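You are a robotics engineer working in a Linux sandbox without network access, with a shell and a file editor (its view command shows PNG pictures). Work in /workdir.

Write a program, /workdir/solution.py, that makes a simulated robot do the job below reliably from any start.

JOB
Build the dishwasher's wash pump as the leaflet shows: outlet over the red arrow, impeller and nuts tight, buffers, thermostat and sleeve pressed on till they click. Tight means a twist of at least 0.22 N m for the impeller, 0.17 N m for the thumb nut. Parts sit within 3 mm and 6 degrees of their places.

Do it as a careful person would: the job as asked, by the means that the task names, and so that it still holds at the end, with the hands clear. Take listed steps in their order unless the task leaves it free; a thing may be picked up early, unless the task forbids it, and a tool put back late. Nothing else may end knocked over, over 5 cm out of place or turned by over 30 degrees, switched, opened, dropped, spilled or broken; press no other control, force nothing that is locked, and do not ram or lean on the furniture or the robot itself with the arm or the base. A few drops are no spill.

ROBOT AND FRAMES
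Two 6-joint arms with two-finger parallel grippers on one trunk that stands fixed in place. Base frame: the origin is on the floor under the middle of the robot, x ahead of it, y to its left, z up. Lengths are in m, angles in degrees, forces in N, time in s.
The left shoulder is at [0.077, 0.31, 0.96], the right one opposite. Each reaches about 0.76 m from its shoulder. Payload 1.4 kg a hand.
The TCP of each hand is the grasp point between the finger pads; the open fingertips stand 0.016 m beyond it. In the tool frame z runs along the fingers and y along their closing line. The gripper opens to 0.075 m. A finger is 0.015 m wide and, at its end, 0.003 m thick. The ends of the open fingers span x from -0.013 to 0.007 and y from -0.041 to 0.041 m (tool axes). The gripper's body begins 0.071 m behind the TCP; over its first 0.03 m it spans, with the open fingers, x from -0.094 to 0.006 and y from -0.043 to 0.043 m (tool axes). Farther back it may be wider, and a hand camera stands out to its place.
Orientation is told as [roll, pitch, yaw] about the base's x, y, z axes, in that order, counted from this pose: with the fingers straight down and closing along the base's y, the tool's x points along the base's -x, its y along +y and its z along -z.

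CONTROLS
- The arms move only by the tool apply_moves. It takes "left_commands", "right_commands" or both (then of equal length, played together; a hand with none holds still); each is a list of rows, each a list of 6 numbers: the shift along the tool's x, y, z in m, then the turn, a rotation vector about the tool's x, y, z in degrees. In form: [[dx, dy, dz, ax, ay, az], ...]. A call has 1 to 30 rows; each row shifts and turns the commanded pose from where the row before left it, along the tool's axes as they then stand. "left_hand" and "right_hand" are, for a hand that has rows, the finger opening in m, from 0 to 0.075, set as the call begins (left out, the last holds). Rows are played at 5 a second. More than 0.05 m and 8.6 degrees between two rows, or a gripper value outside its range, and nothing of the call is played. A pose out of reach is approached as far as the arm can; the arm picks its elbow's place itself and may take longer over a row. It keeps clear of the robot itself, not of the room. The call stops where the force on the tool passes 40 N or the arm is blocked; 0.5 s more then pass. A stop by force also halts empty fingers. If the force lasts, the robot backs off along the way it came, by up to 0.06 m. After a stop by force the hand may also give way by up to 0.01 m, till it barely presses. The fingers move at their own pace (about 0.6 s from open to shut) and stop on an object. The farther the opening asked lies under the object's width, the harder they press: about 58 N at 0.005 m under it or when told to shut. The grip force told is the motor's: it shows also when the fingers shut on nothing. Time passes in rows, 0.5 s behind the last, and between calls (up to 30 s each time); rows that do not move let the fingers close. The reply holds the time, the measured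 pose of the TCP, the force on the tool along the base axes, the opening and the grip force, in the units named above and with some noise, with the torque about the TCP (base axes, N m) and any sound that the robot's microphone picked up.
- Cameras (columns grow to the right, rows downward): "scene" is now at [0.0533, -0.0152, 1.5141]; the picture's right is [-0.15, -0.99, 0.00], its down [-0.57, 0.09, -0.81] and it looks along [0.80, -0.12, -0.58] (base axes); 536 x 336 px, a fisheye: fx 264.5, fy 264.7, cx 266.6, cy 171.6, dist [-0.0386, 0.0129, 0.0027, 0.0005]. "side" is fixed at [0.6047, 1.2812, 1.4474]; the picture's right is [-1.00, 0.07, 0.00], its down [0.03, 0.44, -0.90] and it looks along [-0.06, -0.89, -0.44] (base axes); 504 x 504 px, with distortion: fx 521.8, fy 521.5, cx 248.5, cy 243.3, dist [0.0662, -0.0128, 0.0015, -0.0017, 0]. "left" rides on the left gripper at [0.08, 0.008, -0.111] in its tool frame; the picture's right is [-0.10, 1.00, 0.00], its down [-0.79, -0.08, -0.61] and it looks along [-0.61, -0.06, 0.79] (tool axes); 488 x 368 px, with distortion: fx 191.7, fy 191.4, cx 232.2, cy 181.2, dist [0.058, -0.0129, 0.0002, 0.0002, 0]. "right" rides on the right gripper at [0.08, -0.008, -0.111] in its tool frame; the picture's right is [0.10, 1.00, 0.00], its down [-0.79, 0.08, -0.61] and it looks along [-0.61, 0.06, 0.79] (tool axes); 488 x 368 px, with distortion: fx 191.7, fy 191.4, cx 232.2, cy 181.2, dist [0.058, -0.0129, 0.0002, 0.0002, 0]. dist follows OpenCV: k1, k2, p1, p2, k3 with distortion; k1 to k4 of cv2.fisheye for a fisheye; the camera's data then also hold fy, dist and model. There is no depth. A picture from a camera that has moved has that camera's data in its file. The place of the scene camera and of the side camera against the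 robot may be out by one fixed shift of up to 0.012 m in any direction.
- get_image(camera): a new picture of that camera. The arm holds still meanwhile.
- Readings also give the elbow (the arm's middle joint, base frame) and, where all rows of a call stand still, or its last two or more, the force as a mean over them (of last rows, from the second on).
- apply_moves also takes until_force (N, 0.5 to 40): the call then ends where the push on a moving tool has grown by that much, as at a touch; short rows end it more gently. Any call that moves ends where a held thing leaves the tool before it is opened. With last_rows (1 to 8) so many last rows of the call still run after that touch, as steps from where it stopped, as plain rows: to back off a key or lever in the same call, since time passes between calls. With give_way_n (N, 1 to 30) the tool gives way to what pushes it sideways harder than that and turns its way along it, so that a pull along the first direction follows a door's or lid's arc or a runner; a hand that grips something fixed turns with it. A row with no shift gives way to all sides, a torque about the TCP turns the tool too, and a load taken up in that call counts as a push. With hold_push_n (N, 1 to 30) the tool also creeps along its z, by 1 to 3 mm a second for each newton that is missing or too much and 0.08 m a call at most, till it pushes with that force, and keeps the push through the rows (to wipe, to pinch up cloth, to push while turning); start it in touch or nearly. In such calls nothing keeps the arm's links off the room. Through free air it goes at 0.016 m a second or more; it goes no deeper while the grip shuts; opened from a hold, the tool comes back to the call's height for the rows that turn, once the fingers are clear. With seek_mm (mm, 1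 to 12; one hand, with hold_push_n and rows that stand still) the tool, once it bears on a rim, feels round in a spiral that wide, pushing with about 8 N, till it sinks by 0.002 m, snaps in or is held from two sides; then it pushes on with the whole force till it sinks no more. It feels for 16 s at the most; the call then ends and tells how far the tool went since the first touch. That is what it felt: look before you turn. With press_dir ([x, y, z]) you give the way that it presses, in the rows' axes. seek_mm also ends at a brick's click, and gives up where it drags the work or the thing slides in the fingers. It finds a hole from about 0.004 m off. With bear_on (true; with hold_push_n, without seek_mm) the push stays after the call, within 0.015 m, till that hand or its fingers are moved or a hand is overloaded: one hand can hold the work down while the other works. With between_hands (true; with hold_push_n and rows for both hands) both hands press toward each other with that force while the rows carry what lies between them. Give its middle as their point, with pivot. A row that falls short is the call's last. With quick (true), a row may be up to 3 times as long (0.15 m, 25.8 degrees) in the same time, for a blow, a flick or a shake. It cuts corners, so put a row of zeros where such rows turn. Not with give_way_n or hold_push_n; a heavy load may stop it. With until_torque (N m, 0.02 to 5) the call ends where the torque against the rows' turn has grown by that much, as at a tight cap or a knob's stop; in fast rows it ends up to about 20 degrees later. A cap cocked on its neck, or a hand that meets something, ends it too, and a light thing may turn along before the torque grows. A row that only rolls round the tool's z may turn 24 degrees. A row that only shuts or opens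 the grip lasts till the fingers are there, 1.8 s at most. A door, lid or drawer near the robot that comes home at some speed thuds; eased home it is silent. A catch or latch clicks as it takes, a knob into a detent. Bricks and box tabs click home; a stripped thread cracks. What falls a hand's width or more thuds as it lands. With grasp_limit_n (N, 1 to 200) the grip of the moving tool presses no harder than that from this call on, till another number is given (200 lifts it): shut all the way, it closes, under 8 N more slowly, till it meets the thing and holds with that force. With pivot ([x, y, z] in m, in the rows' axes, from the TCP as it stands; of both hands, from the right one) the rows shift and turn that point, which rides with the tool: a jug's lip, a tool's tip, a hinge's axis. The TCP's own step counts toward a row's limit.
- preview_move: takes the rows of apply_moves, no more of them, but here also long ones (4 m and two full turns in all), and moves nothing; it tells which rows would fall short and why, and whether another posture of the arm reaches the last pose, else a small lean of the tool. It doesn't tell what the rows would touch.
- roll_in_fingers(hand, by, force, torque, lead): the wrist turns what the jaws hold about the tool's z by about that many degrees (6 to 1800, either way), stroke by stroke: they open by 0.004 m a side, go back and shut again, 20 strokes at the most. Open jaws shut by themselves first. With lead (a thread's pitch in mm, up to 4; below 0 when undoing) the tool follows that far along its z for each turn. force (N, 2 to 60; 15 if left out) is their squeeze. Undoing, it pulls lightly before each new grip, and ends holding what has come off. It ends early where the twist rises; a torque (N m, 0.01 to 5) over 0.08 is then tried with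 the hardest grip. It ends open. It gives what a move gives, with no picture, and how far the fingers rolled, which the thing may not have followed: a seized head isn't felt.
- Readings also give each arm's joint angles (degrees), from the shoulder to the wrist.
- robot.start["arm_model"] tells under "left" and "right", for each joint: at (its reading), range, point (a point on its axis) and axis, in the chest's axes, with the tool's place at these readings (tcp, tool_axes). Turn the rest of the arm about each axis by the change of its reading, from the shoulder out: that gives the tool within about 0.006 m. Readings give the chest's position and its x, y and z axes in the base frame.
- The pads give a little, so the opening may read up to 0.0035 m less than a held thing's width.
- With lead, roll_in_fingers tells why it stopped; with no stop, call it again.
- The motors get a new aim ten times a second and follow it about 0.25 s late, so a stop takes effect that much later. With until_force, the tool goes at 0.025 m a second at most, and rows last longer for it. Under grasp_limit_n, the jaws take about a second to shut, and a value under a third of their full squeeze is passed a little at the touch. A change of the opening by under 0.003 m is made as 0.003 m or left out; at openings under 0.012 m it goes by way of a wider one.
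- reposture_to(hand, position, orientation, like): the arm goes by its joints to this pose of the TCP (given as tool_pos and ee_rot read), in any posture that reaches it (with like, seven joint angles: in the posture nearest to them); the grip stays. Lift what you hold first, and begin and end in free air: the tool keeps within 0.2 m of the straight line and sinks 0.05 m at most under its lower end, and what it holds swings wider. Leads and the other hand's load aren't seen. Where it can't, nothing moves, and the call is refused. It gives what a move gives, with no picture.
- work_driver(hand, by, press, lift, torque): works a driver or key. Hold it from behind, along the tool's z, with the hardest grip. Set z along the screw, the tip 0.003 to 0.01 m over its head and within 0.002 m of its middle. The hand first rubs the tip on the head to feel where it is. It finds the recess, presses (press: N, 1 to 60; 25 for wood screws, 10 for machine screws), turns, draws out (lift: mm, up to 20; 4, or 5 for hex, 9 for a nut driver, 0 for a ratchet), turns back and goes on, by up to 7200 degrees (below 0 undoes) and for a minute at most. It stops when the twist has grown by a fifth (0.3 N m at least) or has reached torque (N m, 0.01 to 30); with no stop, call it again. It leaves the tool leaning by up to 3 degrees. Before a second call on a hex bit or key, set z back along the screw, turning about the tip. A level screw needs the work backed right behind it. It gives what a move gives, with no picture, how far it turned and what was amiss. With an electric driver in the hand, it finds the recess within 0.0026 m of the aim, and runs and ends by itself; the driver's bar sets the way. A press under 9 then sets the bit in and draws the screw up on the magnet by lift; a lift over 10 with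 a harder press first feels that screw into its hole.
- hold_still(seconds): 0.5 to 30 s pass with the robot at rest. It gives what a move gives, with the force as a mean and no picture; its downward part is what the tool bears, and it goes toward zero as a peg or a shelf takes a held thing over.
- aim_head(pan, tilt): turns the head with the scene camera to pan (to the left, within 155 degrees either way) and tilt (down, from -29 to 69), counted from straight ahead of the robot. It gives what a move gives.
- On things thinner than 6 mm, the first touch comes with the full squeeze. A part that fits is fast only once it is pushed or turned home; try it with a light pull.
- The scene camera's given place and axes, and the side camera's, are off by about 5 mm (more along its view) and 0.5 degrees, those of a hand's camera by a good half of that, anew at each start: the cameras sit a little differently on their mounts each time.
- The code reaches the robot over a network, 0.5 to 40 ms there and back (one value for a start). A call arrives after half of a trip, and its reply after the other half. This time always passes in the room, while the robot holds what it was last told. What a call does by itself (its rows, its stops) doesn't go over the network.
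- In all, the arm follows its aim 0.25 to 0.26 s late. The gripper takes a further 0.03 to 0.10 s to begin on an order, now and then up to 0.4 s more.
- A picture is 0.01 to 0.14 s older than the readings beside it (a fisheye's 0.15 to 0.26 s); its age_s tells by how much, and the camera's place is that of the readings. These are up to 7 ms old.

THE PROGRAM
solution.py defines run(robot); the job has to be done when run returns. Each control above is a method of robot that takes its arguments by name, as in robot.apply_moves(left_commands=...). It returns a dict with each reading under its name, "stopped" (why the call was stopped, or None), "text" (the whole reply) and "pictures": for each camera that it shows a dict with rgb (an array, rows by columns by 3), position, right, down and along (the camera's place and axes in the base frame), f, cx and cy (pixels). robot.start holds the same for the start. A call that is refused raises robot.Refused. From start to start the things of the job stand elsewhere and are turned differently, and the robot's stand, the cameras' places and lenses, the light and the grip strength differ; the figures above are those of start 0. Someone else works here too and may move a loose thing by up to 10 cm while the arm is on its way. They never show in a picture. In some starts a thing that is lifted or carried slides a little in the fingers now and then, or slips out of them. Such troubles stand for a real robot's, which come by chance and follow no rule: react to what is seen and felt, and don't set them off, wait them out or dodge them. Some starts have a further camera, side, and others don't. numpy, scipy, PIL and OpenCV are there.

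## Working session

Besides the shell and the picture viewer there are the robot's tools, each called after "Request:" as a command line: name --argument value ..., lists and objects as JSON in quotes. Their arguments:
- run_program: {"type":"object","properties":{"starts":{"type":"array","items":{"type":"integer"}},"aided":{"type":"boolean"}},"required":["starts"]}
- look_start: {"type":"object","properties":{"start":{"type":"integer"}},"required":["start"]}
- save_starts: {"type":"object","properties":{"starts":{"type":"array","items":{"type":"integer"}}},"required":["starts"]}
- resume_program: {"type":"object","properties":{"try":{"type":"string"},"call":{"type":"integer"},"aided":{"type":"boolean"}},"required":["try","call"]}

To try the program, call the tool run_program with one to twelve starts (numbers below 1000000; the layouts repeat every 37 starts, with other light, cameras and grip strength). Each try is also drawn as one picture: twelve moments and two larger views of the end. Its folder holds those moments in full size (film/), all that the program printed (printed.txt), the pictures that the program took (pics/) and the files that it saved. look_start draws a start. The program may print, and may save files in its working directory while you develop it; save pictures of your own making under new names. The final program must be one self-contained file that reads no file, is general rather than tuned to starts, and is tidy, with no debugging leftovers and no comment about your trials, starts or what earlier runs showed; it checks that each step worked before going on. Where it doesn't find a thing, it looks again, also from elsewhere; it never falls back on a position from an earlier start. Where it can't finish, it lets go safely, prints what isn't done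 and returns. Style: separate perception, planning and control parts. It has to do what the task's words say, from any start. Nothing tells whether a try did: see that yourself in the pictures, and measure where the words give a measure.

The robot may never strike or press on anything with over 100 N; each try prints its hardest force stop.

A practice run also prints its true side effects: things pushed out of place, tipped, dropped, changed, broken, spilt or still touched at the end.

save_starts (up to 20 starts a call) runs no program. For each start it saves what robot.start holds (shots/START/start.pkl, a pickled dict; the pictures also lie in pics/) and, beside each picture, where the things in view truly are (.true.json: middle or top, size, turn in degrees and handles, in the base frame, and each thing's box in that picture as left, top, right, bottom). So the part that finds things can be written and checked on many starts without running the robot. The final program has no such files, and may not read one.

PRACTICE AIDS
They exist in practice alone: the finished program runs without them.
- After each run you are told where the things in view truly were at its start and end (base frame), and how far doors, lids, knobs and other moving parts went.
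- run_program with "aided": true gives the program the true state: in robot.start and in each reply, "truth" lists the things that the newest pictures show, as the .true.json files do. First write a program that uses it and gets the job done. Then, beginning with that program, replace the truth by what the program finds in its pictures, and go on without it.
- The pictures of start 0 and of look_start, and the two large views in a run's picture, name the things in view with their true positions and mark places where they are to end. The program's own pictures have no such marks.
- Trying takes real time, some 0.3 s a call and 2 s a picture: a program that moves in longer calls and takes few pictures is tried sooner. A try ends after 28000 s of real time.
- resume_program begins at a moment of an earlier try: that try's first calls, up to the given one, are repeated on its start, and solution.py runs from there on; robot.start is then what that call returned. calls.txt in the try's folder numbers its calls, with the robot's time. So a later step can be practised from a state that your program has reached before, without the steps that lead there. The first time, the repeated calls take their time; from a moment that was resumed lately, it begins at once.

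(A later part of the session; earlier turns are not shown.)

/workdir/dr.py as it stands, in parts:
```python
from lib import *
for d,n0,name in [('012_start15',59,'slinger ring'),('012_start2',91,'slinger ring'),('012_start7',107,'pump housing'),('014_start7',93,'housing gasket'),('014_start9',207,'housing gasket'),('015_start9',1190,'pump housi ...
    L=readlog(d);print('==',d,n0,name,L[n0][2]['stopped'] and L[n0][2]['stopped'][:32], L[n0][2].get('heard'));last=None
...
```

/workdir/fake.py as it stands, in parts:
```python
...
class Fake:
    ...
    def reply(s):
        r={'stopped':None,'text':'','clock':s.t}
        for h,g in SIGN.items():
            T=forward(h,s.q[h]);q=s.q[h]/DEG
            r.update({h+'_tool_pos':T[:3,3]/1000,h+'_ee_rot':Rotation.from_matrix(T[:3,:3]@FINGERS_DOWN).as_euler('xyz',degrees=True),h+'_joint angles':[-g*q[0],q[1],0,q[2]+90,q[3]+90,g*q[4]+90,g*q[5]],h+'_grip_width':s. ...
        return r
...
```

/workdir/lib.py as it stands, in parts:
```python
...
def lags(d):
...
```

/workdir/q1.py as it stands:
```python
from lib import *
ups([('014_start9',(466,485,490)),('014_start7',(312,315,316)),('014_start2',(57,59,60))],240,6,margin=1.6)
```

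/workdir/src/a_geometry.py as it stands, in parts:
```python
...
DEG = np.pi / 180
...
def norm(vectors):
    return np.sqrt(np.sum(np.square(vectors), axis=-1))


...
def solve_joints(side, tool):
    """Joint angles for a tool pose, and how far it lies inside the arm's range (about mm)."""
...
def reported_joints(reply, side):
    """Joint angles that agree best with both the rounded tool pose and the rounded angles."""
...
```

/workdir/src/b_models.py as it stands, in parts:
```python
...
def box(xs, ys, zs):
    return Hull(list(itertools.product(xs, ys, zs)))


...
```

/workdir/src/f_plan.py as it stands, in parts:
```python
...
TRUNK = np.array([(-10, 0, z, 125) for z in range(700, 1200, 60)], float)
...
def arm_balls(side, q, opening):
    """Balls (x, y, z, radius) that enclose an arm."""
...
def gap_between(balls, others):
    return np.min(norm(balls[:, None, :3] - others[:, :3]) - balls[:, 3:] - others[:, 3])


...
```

```bash
cd /workdir; export OMP_NUM_THREADS=1 OPENBLAS_NUM_THREADS=1; cat > dk.py <<'E'
from lib import *
DECK=box((-150,155),(-430,430),(795,862))
def dg(h,q):
    b=arm_balls(h,q,50)[6:];out=np.maximum(abs(b[:,:3]-(0,0,828))-(155,430,33),0);g=norm(out)-b[:,3]
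    return g.min(),g.argmin()+6,b[g.argmin(),:3].round()
for d in ['015_start2','015_start22','015_start7','015_start15','015_start9','014_start2','014_start9','014_start7','014_start3']:
    last=None
    for n,h,cmd,r in lags(d):
        q=reported_joints(r,h);a,m=solve_joints(h,cmd);g=dg(h,q);fl=[str(v)[:75] for k,v in r.items() if 'reach' in k]
        if (g[0]<12 or fl) and (last is None or n>last+6 or fl and n>last+2):
            print(d[2:],n,h,'gap %.0f'%g[0],g[1:],'trunk %.0f'%gap_between(arm_balls(h,q,50)[8:],TRUNK),'lag %.1f'%(abs(a-q).max()/DEG),r[h+'_ft_force'],fl);last=n
E
python dk.py | cut -c1-200 | head -60; for p in buffer capacitor slinger "seal plate" "seal seat" "spring seal" impeller "heater tube" "guide ring" housing nut thermostat sleeve "clamp ring"; do echo -n "$p: "; cat runs/01[45]_*/notes.txt | awk -v p="$p" '$3=="THREADED"{cur=index($0,p)>0} cur&&$3=="down"{printf "%s ",$4; cur=0}'; echo; done
```

```text
5_start2 46 left gap -9 (np.int64(14), array([176.,  94., 865.])) trunk 20 lag 8.6 [0.9, -0.6, 2.8] ["row 18 (row 18: the arm would meet the robot's body; short by 0.019 m and 0"]
5_start22 84 left gap -23 (np.int64(14), array([106., 112., 868.])) trunk 7 lag 2.5 [1.0, -2.5, 0.1] []
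5_start22 135 right gap 120 (np.int64(14), array([253., 145., 974.])) trunk 75 lag 25.3 [-2.6, -6.9, -1.7] ['row 17 (row 17: the arm would meet the other arm; short by 0.016 m and 2.0 ']
5_start22 190 left gap 39 (np.int64(14), array([223., 247., 788.])) trunk 147 lag 5.7 [-7.0, 3.4, 27.4] ["row 2 (row 2: the arm would meet the robot's body; short by 0.004 m and 1.0"]
5_start22 222 left gap 33 (np.int64(14), array([218., 131., 800.])) trunk 108 lag 6.9 [-3.4, 1.4, 17.1] ["row 2 (row 2: the arm would meet the robot's body; short by 0.004 m and 0.0"]
5_start22 289 left gap 24 (np.int64(14), array([209., 153., 840.])) trunk 113 lag 4.4 [-1.7, -0.1, 17.8] ["row 2 (row 2: the arm would meet the robot's body; short by 0.005 m and 1.0"]
5_start22 311 left gap 37 (np.int64(14), array([222., 251., 796.])) trunk 142 lag 9.5 [-7.3, 2.5, 23.1] ["row 2 (row 2: the arm would meet the robot's body; short by 0.008 m and 1.0"]
5_start22 337 left gap 20 (np.int64(14), array([205., 146., 826.])) trunk 105 lag 3.4 [-3.8, 1.3, 16.1] ["row 2 (row 2: the arm would meet the robot's body; short by 0.005 m and 1.0"]
5_start7 54 left gap -21 (np.int64(14), array([104., 112., 870.])) trunk 5 lag 2.7 [1.2, -2.5, 0.3] []
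5_start15 97 left gap -1 (np.int64(14), array([184.,  65., 840.])) trunk 37 lag 0.8 [1.6, -0.6, -1.6] []
5_start15 1562 right gap 241 (np.int64(17), array([ 382.,  -80., 1020.])) trunk 205 lag 2.5 [0.0, -0.5, -0.5] ['row 4 (row 4: joint 4 at its end (1 is at the shoulder); short by 0.007 m a']
buffer: 1.55 2.22 1.79 1.81 1.79 0.35 1.45 1.70 1.74 
capacitor: 1.18 1.45 -0.23 1.68 -1.06 
slinger: 37.61 1.19 38.05 0.39 0.71 -0.53 1.16 
seal plate: 40.65 1.56 1.72 0.97 1.86 1.67 1.88 0.91 1.41 2.08 
seal seat: 0.23 3.08 0.66 1.68 29.62 
spring seal: 16.85 18.57 18.13 15.84 17.10 20.75 16.74 19.85 
impeller: 3.85 4.44 3.85 3.51 6.88 
heater tube: 0.07 1.90 1.10 1.19 1.07 
guide ring: 0.96 0.20 -0.39 0.11 -0.57 
housing: 1.83 1.09 1.89 0.37 1.24 3.16 1.77 1.93 2.77 0.96 1.40 
nut: 5.93 5.06 4.42 5.53 0.86 5.67 6.48 5.47 4.12 5.48 3.94 5.41 5.12 5.46 
thermostat: -0.86 -0.19 4.47 -1.04 -1.80 
sleeve: -1.58 1.46 1.58 22.86 
clamp ring: 0.97 -0.04 
```

```bash
cd /workdir && wc -l src/*.py && cat mk.sh && cat ed.py && cat g.sh && cat x7.py && cat src/dev.py
```

```text
   207 src/a_geometry.py
   247 src/b_models.py
   219 src/c_world.py
   256 src/d_vision.py
    49 src/dev.py
   267 src/e_find.py
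   411 src/f_plan.py
   160 src/g_control.py
   169 src/h_moves.py
   371 src/i_skills.py
   277 src/j_job.py
    61 src/xlib.py
  2694 total
#!/bin/bash
# usage: mk.sh script.py
cd /workdir; cat src/[a-y]_*.py src/dev.py "$@" > solution.py; python -m py_compile solution.py
def sub(p,*pairs):
    p='/workdir/'+p;s=open(p).read()
    for a,b in pairs:
        assert a in s,(p,a)
        s=s.replace(a,b)
    open(p,'w').write(s)
def cut(p,a,b,new):
    p='/workdir/'+p;s=open(p).read();i=s.index(a);j=s.index(b,i) if b else len(s);open(p,'w').write(s[:i]+new+s[j:])
#!/bin/bash
# g.sh run [extra pattern]
grep -E "STEP|TROUBLE|FAILED|RESULT|Error|File|END|poke|SOUND|cut|lost${2:+|$2}" /workdir/runs/$1/notes.txt | cut -c1-${W:-140}
import json
def nip_test(job,name,widths):
    w=job.world
    job.survey(lambda: job.loose(name))
    thing,plan=job.choose(name,job.seat_for(STEPS[3]));side=plan.side
    look=job.planner.lookout
    job.approach(side,thing,plan.grip,opening_for(name),.5)
    for width,limit in widths:
        job.rig.grip(side,width,limit);job.rig.take(job.rig.robot.hold_still(seconds=1));note('NIP',name,width,limit,w.hands[side].opening,job.rig.reply[side+'_finger_force'])
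        keep=w.snapshot();Finder(w,job.rig.picture(side)).fit([]);v=job.rig.picture(side)
        start=job.tool(side);job.lift(side,12);note('lifted',w.hands[side].opening,job.rig.reply[side+'_finger_force']);job.rig.picture(side);job.slide(side,start,.5)
        job.rig.grip(side,opening_for(name),200);w.loosen(thing,spread(2,.1,.1,0));job.look(side,thing)
        job.creep(side,transform(job.tool(side),PINCH),difference(w.pose(thing)@plan.grip@pose(PINCH),job.tool(side)@pose(PINCH))*(1,1,1,0,0,0))
    job.lift(side,60)
def run(robot):
    robot=Rec(robot);job=Job(robot);w=DEV['world']=job.world;s=int(os.getcwd().split('start')[-1])
    todo=json.load(open('/workdir/todo.json')).get(str(s),list(range(18)));step=STEPS[0]
    try:
        job.set_up();note('motor now',w.place(w.motor))
        for k in todo:
            if k==100: nip_test(job,'slinger',[(16,200),(15.2,200),(14.6,200),(14,200),(0,1),(0,2)]);continue
            if k==101: nip_test(job,'sleeve',[(38,200),(37,200),(36,200),(34.5,200),(0,1),(0,2)]);continue
            step=STEPS[k];note('STEP',k,step.part,time.time()-robot.t,time.process_time())
            try: job.carry_out(step)
            except Trouble as e:
                note('FAILED',k,e);job.withdraw(job.seat_for(step))
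                if step.part in ('seal plate','housing','heater tube','sleeve'): break
        job.go_both({side:job.parking(side) for side in SIGN})
    except Exception: note(traceback.format_exc())
    note('END',time.time()-robot.t,time.process_time())
import pickle,time,os,traceback
np.set_printoptions(precision=2,suppress=True,linewidth=220)
DEV={'robot':None,'notes':None}
class Rec:
    def __init__(s,robot):
        s.robot=robot;s.start=robot.start;s.Refused=robot.Refused;s.f=open('log.pkl','wb');s.n=0;s.t=time.time();s.clock=robot.start.get('clock',0)
        pickle.dump(('start',{},robot.start),s.f);DEV.update(robot=s,notes=open('notes.txt','w'),looks=open('looks.pkl','wb'))
    def __getattr__(s,name):
        def call(**kw):
            r=getattr(s.robot,name)(**kw);s.n+=1;pickle.dump((name,kw,r),s.f);s.f.flush();s.clock=r.get('clock',s.clock)
            if s.clock>1900: raise RuntimeError('time is up')
            T={}
            for t in r.get('truth') or []: T.setdefault(TRUE_NAMES.get(t['name'],t['name']),[]).append(t)
            if T: DEV['truth']={**({'motor':DEV['truth']['motor']} if 'motor' in DEV.get('truth',{}) else {}),**T}
            for k,v in r.items():
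                if 'sound' in k or 'heard' in k or 'micro' in k or 'leaves' in k or 'slip' in k: note('SOUND',k,v)
            return r
        return call
def fmt(x):
    if isinstance(x,(float,np.floating)): return f'{x:.2f}'
    if isinstance(x,dict): return '{'+' '.join(f'{getattr(k,"name",k)}:{fmt(v)}' for k,v in x.items())+'}'
    return str(x)
def note(*a):
    if DEV['notes']: DEV['notes'].write(f"{DEV['robot'].n:4d} {DEV['robot'].clock:6.1f} "+' '.join(map(fmt,a))+'\n');DEV['notes'].flush()
def all_nodes(w): return [w.bench,*w.hands.values(),*w.cameras.values(),*w.things,w.floor]
def dump_world(w,kind=np.float64):
    N=all_nodes(w);ix=lambda n:None if n is None else N.index(n)
    return dict(state=w.state.copy(),cov=w.covariance.astype(kind),nodes=[(ix(n.parent),n.local,n.misses) if isinstance(n,Node) else (n.q,n.sense,n.opening) for n in N[:-1]])
def load_world(w,d):
    N=all_nodes(w);w.state=d['state'].copy();w.covariance=d['cov'].astype(float);w.known={}
    for n,x in zip(N,d['nodes']):
        if isinstance(n,Node): n.parent,n.local,n.misses=None if x[0] is None else N[x[0]],x[1],x[2]
        else: n.q,n.sense,n.opening=x
_update=Finder.update
def _logged(self,wanted=()):
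    if not DEV['notes']: return _update(self,wanted)
    w=self.world;a=dump_world(w,np.float32);m=_update(self,wanted);b=dump_world(w);b['cov']=None
    pickle.dump((DEV['robot'].n,self.view.camera.name,[w.things.index(t) for t in wanted],a,b),DEV['looks']);DEV['looks'].flush()
    note('look',self.view.camera.name,{t:m.get(t,-1.) for t in wanted});return m
Finder.update=_logged
TRUE_NAMES={'wash motor':'motor','slinger ring':'slinger','housing gasket':'gasket','pump housing':'housing','motor capacitor':'capacitor','thumb nut':'nut','inlet sleeve':'sleeve','rubber buffer':'buffer'}
def true_of(thing):
    T=DEV.get('truth') or {};m=T.get('motor')
    if not m: return ''
    R=rotation(Z*(m[0]['yaw']+90)*DEG);o=np.array(m[0]['centre'])*1000;o[2]=740
    L=[((np.array(t['centre'])*1000-o)@R,t) for t in T.get(thing.name,[])]
    if not L: return 'TRUE none'
    w=DEV['world'];c,t=min(L,key=lambda l:norm(l[0]-w.relative(thing,w.motor)[:3,3]))
    return f"TRUE {c[:2].round(1)} z {t['foot_top_z'][0]*1000-740:.0f}..{t['foot_top_z'][1]*1000-740:.0f} yaw {t['yaw']-m[0]['yaw']:.1f} tilt {t['tilt']} myaw {m[0]['yaw']}"
```

```bash
cd /workdir && cat src/a_geometry.py src/b_models.py
```

```text
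"""Assembles the dishwasher's wash pump with two arms.

Lengths are in mm and angles in radians, except where a name or a comment says degrees.
Poses are 4 x 4 matrices; a twist is (shift of the origin, turn).

Parts of the file: geometry, models, perception, planning, control, skills, the job.
"""
import itertools
from collections import namedtuple

import cv2
import numpy as np
from scipy.spatial import ConvexHull, cKDTree
from scipy.spatial.transform import Rotation

# =============================================================================================
# Geometry and kinematics
# =============================================================================================

DEG = np.pi / 180
X, Y, Z = np.eye(3)
SIGN = {'left': 1, 'right': -1}
OTHER = {'left': 'right', 'right': 'left'}
FINGERS_DOWN = np.diag([-1., 1., -1.])
JOINT_AXES = (Z, Y, Y, Y, X, Z)
LINKS = np.array([(20, 0, 0), (0, 0, 264), (245, 0, 60), (0, 0, -74), (0, 0, 0), (-44, 0, -166.3)])
JOINT_LOW = np.array([-130, -85, -60, -176, -86, -116]) * DEG
JOINT_HIGH = np.array([130, 100, 84, -3, 86, 116]) * DEG
STRETCH = 507.0  # from the shoulder to the wrist, with the elbow still a little bent


class Trouble(Exception):
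    """A step did not work out."""


class Crowded(Trouble):
    """The robot found no room for a move."""


class Slipped(Trouble):
    """A held thing has left the fingers, or seems to have."""


class Lost(Trouble):
    """A thing is nowhere in sight."""


def norm(vectors):
    return np.sqrt(np.sum(np.square(vectors), axis=-1))


def skew(v):
    return np.array([[0, -v[2], v[1]], [v[2], 0, -v[0]], [-v[1], v[0], 0]])


def rotation(vector):
    return cv2.Rodrigues(np.array(vector, float))[0]


def rotation_vector(matrix):
    return Rotation.from_matrix(matrix).as_rotvec()


def pose(place=(0, 0, 0), axes=None):
    result = np.eye(4)
    result[:3, 3] = place
    if axes is not None:
        result[:3, :3] = axes
    return result


def turned(vector):
    return pose(axes=rotation(vector))


def inverse(a):
    return pose(-a[:3, :3].T @ a[:3, 3], a[:3, :3].T)


def transform(a, points):
    return np.asarray(points, float) @ a[:3, :3].T + a[:3, 3]


def raised(a, height):
    return pose(Z * height) @ a


def between(a, b, share):
    turn = rotation_vector(b[:3, :3] @ a[:3, :3].T)
    return pose(a[:3, 3] + share * (b[:3, 3] - a[:3, 3]), rotation(turn * share) @ a[:3, :3])


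def difference(goal, a):
    """Shift and turn that bring pose a to the goal."""
    return np.r_[goal[:3, 3] - a[:3, 3], rotation_vector(goal[:3, :3] @ a[:3, :3].T)]


def twist_at(point):
    """Matrix that expresses a twist as the shift of the given point and the turn."""
    result = np.eye(6)
    result[:3, 3:] = -skew(point)
    return result


def wrap(angle):
    return (angle + np.pi) % (2 * np.pi) - np.pi


def polar(radius, angle, height=0.):
    angle = np.asarray(angle, float)
    return np.stack([radius * np.cos(angle), radius * np.sin(angle), height + 0 * angle], -1)


def ring(radius, height=0., count=10):
    return polar(radius, np.arange(count) * 2 * np.pi / count, height)


def bearing(vector):
    return np.arctan2(vector[1], vector[0])


def tilt_of(a):
    return np.arccos(np.clip(a[2, 2], -1, 1))


def hand_axes(heading, lean):
    """Tool axes for fingers that point down and lean forward, toward the heading."""
    return rotation(Z * heading) @ rotation(-Y * lean) @ FINGERS_DOWN


def shoulder(side):
    return np.array([60., 300. * SIGN[side], 960.])


def chain(side, q):
    """Tool pose, joint places and joint axes for joint angles q."""
    place, axes = shoulder(side), np.eye(3)
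    places, directions = np.empty((6, 3)), np.empty((6, 3))
    for k in range(6):
        places[k], directions[k] = place, axes @ JOINT_AXES[k]
        axes = axes @ rotation(JOINT_AXES[k] * q[k])
        place = place + axes @ LINKS[k]
    return pose(place, axes @ FINGERS_DOWN), places, directions


def forward(side, q):
    return chain(side, q)[0]


def jacobian(side, q, point=None):
    """Shift of a point that rides with the tool (the TCP if none), and turn, for each joint."""
    tool, places, directions = chain(side, q)
    point = tool[:3, 3] if point is None else point
    return np.vstack([np.cross(directions, point - places).T, directions.T])


def solve_joints(side, tool):
    """Joint angles for a tool pose, and how far it lies inside the arm's range (about mm)."""
    axes = tool[:3, :3] @ FINGERS_DOWN
    wrist = tool[:3, 3] - axes @ LINKS[5] - shoulder(side)
    swing = bearing(wrist)
    axes = rotation(-Z * swing) @ axes
    pitch, sway = np.arctan2(axes[0, 2], axes[2, 2]), -np.arcsin(np.clip(axes[1, 2], -1, 1))
    roll = bearing((rotation(Y * pitch) @ rotation(X * sway)).T @ axes[:, 0])
    out = np.hypot(*wrist[:2]) - LINKS[0, 0] - LINKS[3, 2] * np.sin(pitch)
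    up = wrist[2] - LINKS[3, 2] * np.cos(pitch)
    upper, lower, span = norm(LINKS[1]), norm(LINKS[2]), np.hypot(out, up)
    bend = np.arccos(np.clip((span ** 2 - upper ** 2 - lower ** 2) / (2 * upper * lower), -1, 1))
    lift = np.arctan2(out, up) - np.arctan2(lower * np.sin(bend), upper + lower * np.cos(bend))
    elbow = bend - np.arctan2(LINKS[2, 0], LINKS[2, 2])
    q = np.array([swing, lift, elbow, pitch - lift - elbow, sway, roll])
    return q, min(STRETCH - span, np.min(np.minimum(q - JOINT_LOW, JOINT_HIGH - q)) / DEG)


def gravity_torques(side, q):
    """Rough torques (N m) that the arm's own weight puts on its joints."""
    tool, places, directions = chain(side, q)
    masses = ((1, (places[1] + places[2]) / 2, 1.0), (2, (places[2] + places[3]) / 2, 0.9),
              (2, places[3], 0.4), (5, transform(tool, (-30, 0, -130)), 1.1))
    torques = np.zeros(6)
    for last, centre, kilograms in masses:
        arm = centre - places[:last + 1]
        axes = directions[:last + 1]
        torques[:last + 1] += kilograms * 9.81e-3 * (arm[:, 0] * axes[:, 1] - arm[:, 1] * axes[:, 0])
    return torques


def reported_tool(reply, side):
    axes = Rotation.from_euler('xyz', reply[side + '_ee_rot'], degrees=True).as_matrix()
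    return pose(np.multiply(reply[side + '_tool_pos'], 1000), axes @ FINGERS_DOWN)


def reported_joints(reply, side):
    """Joint angles that agree best with both the rounded tool pose and the rounded angles."""
    a, s = reply[side + '_joint angles'], SIGN[side]
    q = np.array([-s * a[0], a[1], a[3] - 90, a[4] - 90, s * (a[5] - 90), s * a[6]]) * DEG
    weights = np.repeat([.6, 1 / DEG], 3)
    slope = jacobian(side, q) * weights[:, None]
    miss = difference(reported_tool(reply, side), forward(side, q)) * weights
    return q + np.linalg.solve(slope.T @ slope + np.eye(6) / DEG ** 2, slope.T @ miss)


def reported_camera(picture):
    axes = np.column_stack([picture['right'], picture['down'], picture['along']])
    return pose(np.multiply(picture['position'], 1000), Rotation.from_matrix(axes).as_matrix())


# =============================================================================================
# Models of the parts, the bench and the gripper
# =============================================================================================

BEVEL = .2
# Edges that the cameras look for: T top outer, t top inner, B bottom outer, S side outline.
Tube = namedtuple('Tube', 'inner outer bottom top edges x y', defaults=('', 0., 0.))
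# A line counts only from the side that `facing` points to, if that is given.
Line = namedtuple('Line', 'start end facing', defaults=(None,))


class Shape:
    """A rigid thing made of upright tubes and straight lines, standing on its own z = 0."""

    def __init__(self, tubes, lines=(), folds=0, limbs=()):
        self.tubes, self.lines = list(tubes), list(lines)
        self.limbs = limbs  # further shapes, each with its pose in this one
        self.folds = folds  # looks alike this many times in a full turn; 0 if it is round
        self.solids = np.array([t[:4] + t[5:] for t in self.tubes], float).reshape(-1, 6)
        self.cloud = self._surface_points()
        self.height = self.cloud[:, 2].max()
        self.radius = norm(self.cloud[:, :2]).max()
        self.middle = Z * self.height / 2

    def _surface_points(self, step=4.):
        points = []
        for t in self.tubes:
            angles = np.linspace(0, 2 * np.pi, int(2 * np.pi * t.outer / step) + 5, endpoint=False)
            levels = np.linspace(t.top, t.bottom, int((t.top - t.bottom) / (2 * step)) + 2)
            rings = [(t.outer, z) for z in levels]
            rings += [(r, t.top) for r in np.arange(t.inner, t.outer - 1, 2 * step)]
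            points += [polar(r, angles, z) + (t.x, t.y, 0) for r, z in rings]
        for line in self.lines:
            count = int(norm(np.subtract(line.end, line.start)) / step) + 2
            points.append(np.linspace(line.start, line.end, count))
        return np.concatenate(points + [transform(at, limb.cloud) for at, limb in self.limbs])

    def edges(self, eye, step):
        """Points and tangents along the edges as seen from the eye, `step` radians apart."""
        points, tangents = [np.empty((0, 3))], [np.empty((0, 3))]

        def add_line(start, end):
            start, along = np.array(start, float), np.subtract(end, start)
            sight = start + along / 2 - eye
            count = int(np.clip(norm(np.cross(along, sight)) / (sight @ sight) / step, 1, 60))
            points.append(start + np.outer((np.arange(count) + .5) / count, along))
            tangents.append(np.tile(along / norm(along), (count, 1)))

        for t in self.tubes:
            centre = np.array([t.x, t.y, 0.])
            for mark, radius, z in (('T', t.outer, t.top - BEVEL), ('t', t.inner, t.top - BEVEL),
                                    ('B', t.outer, t.bottom + BEVEL)):
                if mark in t.edges:
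                    count = np.clip(5.5 * radius / norm(centre + Z * z - eye) / step, 8, 120)
                    angles = np.linspace(0, 2 * np.pi, int(count), endpoint=False)
                    points.append(polar(radius, angles, z) + centre)
                    tangents.append(polar(1, angles + np.pi / 2))
            if 'S' in t.edges and norm((eye - centre)[:2]) > t.outer:
                spread = np.arccos(t.outer / norm((eye - centre)[:2]))
                for foot in polar(t.outer, bearing(eye - centre) + np.array([-spread, spread])):
                    add_line(centre + foot + Z * t.bottom, centre + foot + Z * t.top)
        for line in self.lines:
            if line.facing is None or (eye - line.start) @ line.facing > 0:
                add_line(line.start, line.end)
        for at, limb in self.limbs:
            own_points, own_tangents = limb.edges(transform(np.linalg.inv(at), eye), step)
            points.append(transform(at, own_points))
            tangents.append(own_tangents @ at[:3, :3].T)
        return np.concatenate(points), np.concatenate(tangents)

    def on_outline(self, points, tangents, eye):
        """Which edge points have something else than this shape on one side, seen from the eye?"""
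        rays = points - eye
        across = np.cross(rays, tangents)
        across *= 1.2 / (norm(across)[:, None] + 1e-9)
        return ~np.all([self.hides(eye + 2 * (rays + way * across), eye) for way in (1, -1)], axis=0)

    def hides(self, points, eye, skin=.35):
        """Which of the points does this shape hide from the eye?"""
        inner, outer, bottom, top, x, y = self.solids.T
        ray = eye - points
        rise = np.where(abs(ray[:, 2:]) < 1e-6, 1e-6, ray[:, 2:])
        low, high = (bottom + skin - points[:, 2:]) / rise, (top - skin - points[:, 2:]) / rise
        enter, leave = np.maximum(np.minimum(low, high), 0), np.minimum(np.maximum(low, high), 1)
        dx, dy = points[:, :1] - x, points[:, 1:2] - y
        a = ray[:, :1] ** 2 + ray[:, 1:2] ** 2 + 1e-9
        b, c = dx * ray[:, :1] + dy * ray[:, 1:2], dx ** 2 + dy ** 2
        nearest, first, last = ((a * s + 2 * b) * s + c for s in
                                (np.minimum(np.maximum(-b / a, enter), leave), enter, leave))
        bore = np.where(inner > 0, (inner + skin) ** 2, -1)
        hidden = np.any((leave > enter) & (nearest < (outer - skin) ** 2)
                        & (np.maximum(first, last) > bore), axis=1)
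        for at, limb in self.limbs:
            back = np.linalg.inv(at)
            hidden |= limb.hides(transform(back, points), transform(back, eye))
        return hidden

    def squashed(self, direction, ratio):
        return Shape([], limbs=[(pose(axes=np.eye(3) - (1 - ratio) * np.outer(direction, direction)), self)])


class Hull:
    """A convex piece of the gripper."""

    def __init__(self, corners):
        self.corners = np.array(corners, float)
        planes = np.unique(ConvexHull(self.corners).equations.round(5), axis=0)
        self.normals, self.offsets = planes[:, :3], planes[:, 3]

    def distance(self, points):
        return np.max(points @ self.normals.T + self.offsets, axis=1)

    def hides(self, points, eye, skin):
        start = points @ self.normals.T + self.offsets - skin
        end = self.normals @ eye + self.offsets - skin
        crossing = start / np.where(abs(start - end) < 1e-9, 1e-9, start - end)
        enter = np.max(np.where(start > 0, np.where(end < 0, crossing, 2), 0), axis=1)
        leave = np.min(np.where((start <= 0) & (end > 0), crossing, 1), axis=1)
        return enter < leave


def box(xs, ys, zs):
    return Hull(list(itertools.product(xs, ys, zs)))


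def slab_outline(half, bottom, top, corner):
    """The outline of a flat rectangular thing: the foot of near sides, the top of far ones."""
    lines = []
    for outward, along in ((X, Y), (-X, Y), (Y, X), (-Y, X)):
        middle, reach = outward * (*half, 0), along * (*half, 0) - along * corner
        lines += [Line(middle - reach + Z * z, middle + reach + Z * z, outward * way)
                  for z, way in ((bottom, 1), (top, -1))]
    return lines


TABLE_HEIGHT = 740.
TRAY_FLOOR, TRAY_RIM = 4., 10.7
TRAYS = {'left tray': (-6.5, 290.5, 0), 'right tray': (-6.5, -291., 0)}  # in the bench's frame
TRAY_HALF = (157.5, 129.)
TRAY_OUTLINE = slab_outline(TRAY_HALF, 0, TRAY_RIM, 12)
HOLDER = (-45.5, 31.)  # the thermostat's stand on the right tray
TABLE_FRONT, TABLE_SIDE = -205., 570.
LEAFLET_FOOT, LEAFLET_SIDE, LEAFLET_TOP = 165., 340., 280.

STUDS = [tuple(p[:2]) for p in polar(56., np.array([0, 120, 240]) * DEG)]
PINS = [(-52., -85.7), (-52., 85.7)]
CUP, SOCKET = (40.2, 81.9), (-34., 0.)
ARROW = [(46.5, -56.7, 8.3), (53.3, -91.8, 8.3), (26.5, -68.3, 8.3)]
BASE_HALF, BASE_TOP = (80., 110.), 8.3
OUTLET = pose(Z * 29, rotation(Z * -60.5 * DEG) @ rotation(Y * 90 * DEG))

SHAPES = {
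    'left tray': Shape([Tube(0, 20, TRAY_FLOOR, 12, '', 94.5, -72.5)], TRAY_OUTLINE, folds=1),
    'right tray': Shape([Tube(4, 7, TRAY_FLOOR, 14, '', *HOLDER)], TRAY_OUTLINE, folds=1),
    'motor': Shape(
        [Tube(38.2, 45, 48, 62, 'TtS'), Tube(0, 43, 8, 51), Tube(0, 4, 51, 102.7, 'TS'),
         Tube(15.6, 17, BASE_TOP, 29.1, 'TtBS', *CUP)]
        + [Tube(0, 3.9, BASE_TOP, 20.6, 'TBS', *pin) for pin in PINS]
        + [Tube(0, 9.5, 47.6, 51.7, 'T', *stud) for stud in STUDS]
        + [Tube(0, 2.47, 51.7, 128.1, 'TS', *stud) for stud in STUDS],
        slab_outline(BASE_HALF, 0, BASE_TOP, 4)
        + [Line(ARROW[k - 1], ARROW[k]) for k in range(3)], folds=1),
    'buffer': Shape([Tube(4.2, 11, 0, 1, 'B'), Tube(4.2, 11.7, 1, 5.5, 'TBS'), Tube(0, 11, 5.5, 12.7),
                     Tube(0, 11.2, 12.7, 16.5, 'TS'), Tube(0, 10, 16.5, 19.6, 'TS')]),
    'capacitor': Shape([Tube(0, 14, 0, 51.8, 'TBS'), Tube(0, 14, 31.8, 44, 'TB'),
                        Tube(0, 11.9, 51, 51.9, 'T'), Tube(0, 5, 52, 60)]),
    'slinger': Shape([Tube(4.5, 12, 0, 3, 'TB'), Tube(4.5, 7.5, 3, 9, 'TtS')]),
    'seal plate': Shape(
        [Tube(5.1, 46.1, 0, 4.6, 'TtB'), Tube(37, 40, 4.5, 13.1, 'TtB'), Tube(38, 39, 13.1, 14),
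         Tube(11, 14.9, 4.5, 10.2, 'Tt')]
        + [Tube(3.2, 9.55, 0, 4.45, 'TtB', *stud) for stud in STUDS], folds=3),
    'seal seat': Shape([Tube(4.9, 10.5, 0, 8.2, 'TBS'), Tube(4.9, 10.2, 8.2, 12.2, 'TtS')]),
    'spring seal': Shape([Tube(4.5, 11.5, 10.8, 14.2, 'TtBS'), Tube(4.5, 9.7, 0, 4, 'BS'),
                          Tube(4.5, 10.2, 4, 10.8), Tube(4.5, 11.2, 5, 9.8)]),
    'impeller': Shape([Tube(4.3, 26, 0, 4.2, 'TB'), Tube(15, 26, 13.9, 17.2, 'TtB'),
                       Tube(15, 22, 4.2, 13.9)]),
    'gasket': Shape([Tube(40.3, 45.5, 1.8, 2.2, 'Tt'), Tube(41.2, 44.7, 0, 4)]),
    'heater tube': Shape([Tube(32, 36, 0, 27.8, 'TtBS')]),
    'guide ring': Shape([Tube(28, 30.9, 0, 5.4, 'B'), Tube(28, 36, 5.4, 8.4, 'TB'),
                         Tube(28, 31.05, 8.4, 20.2, 'Tt')]),
    'housing': Shape(
        [Tube(0, 45.7, 0, 43.3, 'BS'), Tube(0, 46.05, 43.3, 47, 'T'), Tube(12.05, 14.5, 47, 74, 'TtBS'),
         Tube(4.95, 6.9, 47, 61.1, 'tBS', *SOCKET)]
        + [Tube(3.4, 9.4, 40, 47.7, 'TtB', *stud) for stud in STUDS],
        folds=1, limbs=[(OUTLET, Shape([Tube(0, 13.1, 46, 76.8, 'TS')]))]),
    'nut': Shape([Tube(3.1, 12, 5, 14, 'TtBS'), Tube(3.1, 6.9, 0, 5, 'BS')]),
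    'sleeve': Shape([Tube(15.7, 23, 0, 3.5, 'TB'), Tube(15.7, 18.9, 3.5, 39.6, 'TtS')]),
    'thermostat': Shape([Tube(0, 3.95, 0, 9, 'BS'), Tube(0, 7, 9, 25.6, 'TBS'), Tube(0, 4.5, 25.6, 27)]),
    'clamp ring': Shape([Tube(20, 22, 0, 11.9, 'TtBS')]),
}

# A ring of points on a part with its colour, and by how much (log) its brightness may vary.
Patch = namedtuple('Patch', 'radius height colour gloss', defaults=(.3,))
WHITE, BLACK, BRASS = (215, 203, 188), (28, 26, 23), (150, 105, 36)
PAINT = {
    'buffer': [Patch(5, 19.5, (112, 106, 106))],
    'capacitor': [Patch(12.8, 52, WHITE), Patch(9, 52, (60, 55, 55), .45)],
    'slinger': [Patch(9.3, 3, BLACK, .4)],
    'seal plate': [Patch(25, 4.5, WHITE)],
    'seal seat': [Patch(7.2, 12, (238, 228, 218), .2)],
    'spring seal': [Patch(8, 14, (138, 127, 113), .35)],
    'impeller': [Patch(20, 17, (225, 205, 148))],
    'gasket': [Patch(43, 3, (165, 85, 55), .4)],
    'heater tube': [Patch(34, 28, (190, 182, 172), .35)],
    'guide ring': [Patch(29.5, 20, (55, 76, 120), .35)],
    'housing': [Patch(22, 47, (66, 62, 60))],
    'nut': [Patch(8, 14, BRASS, .5)],
    'sleeve': [Patch(15.8, 24, BLACK, .4)],
    'thermostat': [Patch(2.5, 17, (160, 52, 46), .4), Patch(.8, 4, (160, 120, 50), .6)],
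    'clamp ring': [Patch(21, 12, (130, 128, 118), .5)],
}
DULL = {'slinger': .25, 'sleeve': .25, 'housing': .5}  # how well edges show inside a dark part's outline
PARTS = list(PAINT) + ['buffer', 'nut', 'nut']
GASKET_RAILS = 8.

FULL_OPENING = 75.
# Cuts through a finger: z, far x, near x, thickness.
FINGER_CUTS = [(16.5, -7, 6, 1.8), (6, -13, 7, 3.3), (-9, -22, 7, 4.8), (-27, -40, 7, 11),
               (-48, -93, 7, 22), (-71, -93, 7, 22)]
FINGER = [Hull([(x, y, z) for z, far, near, thick in FINGER_CUTS[a:b]
                for x in (far, near) for y in (0, thick)]) for a, b in ((0, 3), (2, 4), (3, 6))]
PALM = [box((-94, 8), (-50, 50), (-86, -63)),
        Hull([p + (-44, 0, 0) for z in (-86, -200) for p in polar(33, np.arange(8) * 45 * DEG, z)])]
CAMERA_MOUNT = [box((-14, 76), (-16, 16), (-130, -113)), box((72, 110), (-22, 22), (-135, -100))]
# The outline of the open fingers as the left hand's own camera sees it.
FINGER_OUTLINES = [
    [(0.4, 37.89, 16.8), (-6.6, 37.99, 16.3), (-12.6, 37.42, 6.3), (-21.6, 37.2, -8.7), (-39.6, 38.69, -26.7)],
    [(6.9, 39.36, 15.3), (6.9, 43.45, -8.2), (6.9, 46.84, -19.2), (6.9, 54.09, -36.0)],
    [(3.4, -37.99, 16.8), (-6.6, -38.04, 16.3), (-12.6, -37.35, 6.3), (-21.6, -36.83, -8.7), (-39.6, -38.47, -26.7)],
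    [(6.9, -39.28, 15.3), (6.9, -43.36, -8.2), (6.9, -46.87, -19.2), (6.9, -54.09, -36.0)],
    [(5.4, 6.6, -63.2), (5.4, 21.6, -63.2)],
    [(6.4, -2.4, -74.1), (6.4, -15.4, -74.1)]]


def finger_outline(side):
    mirror = np.array([1, SIGN[side], 1])
    return Shape([], [Line(mirror * a, mirror * b) for outline in FINGER_OUTLINES
                      for a, b in zip(outline, outline[1:])])


def gripper_pieces(opening, with_camera=True):
    """The gripper's hulls, each with the pose that takes tool coordinates into its own."""
    fingers = [(hull, pose(-Y * opening / 2, np.diag([1, s, 1])))
               for s in (1, -1) for hull in FINGER]
    return fingers + [(hull, pose()) for hull in PALM + CAMERA_MOUNT * with_camera]
```

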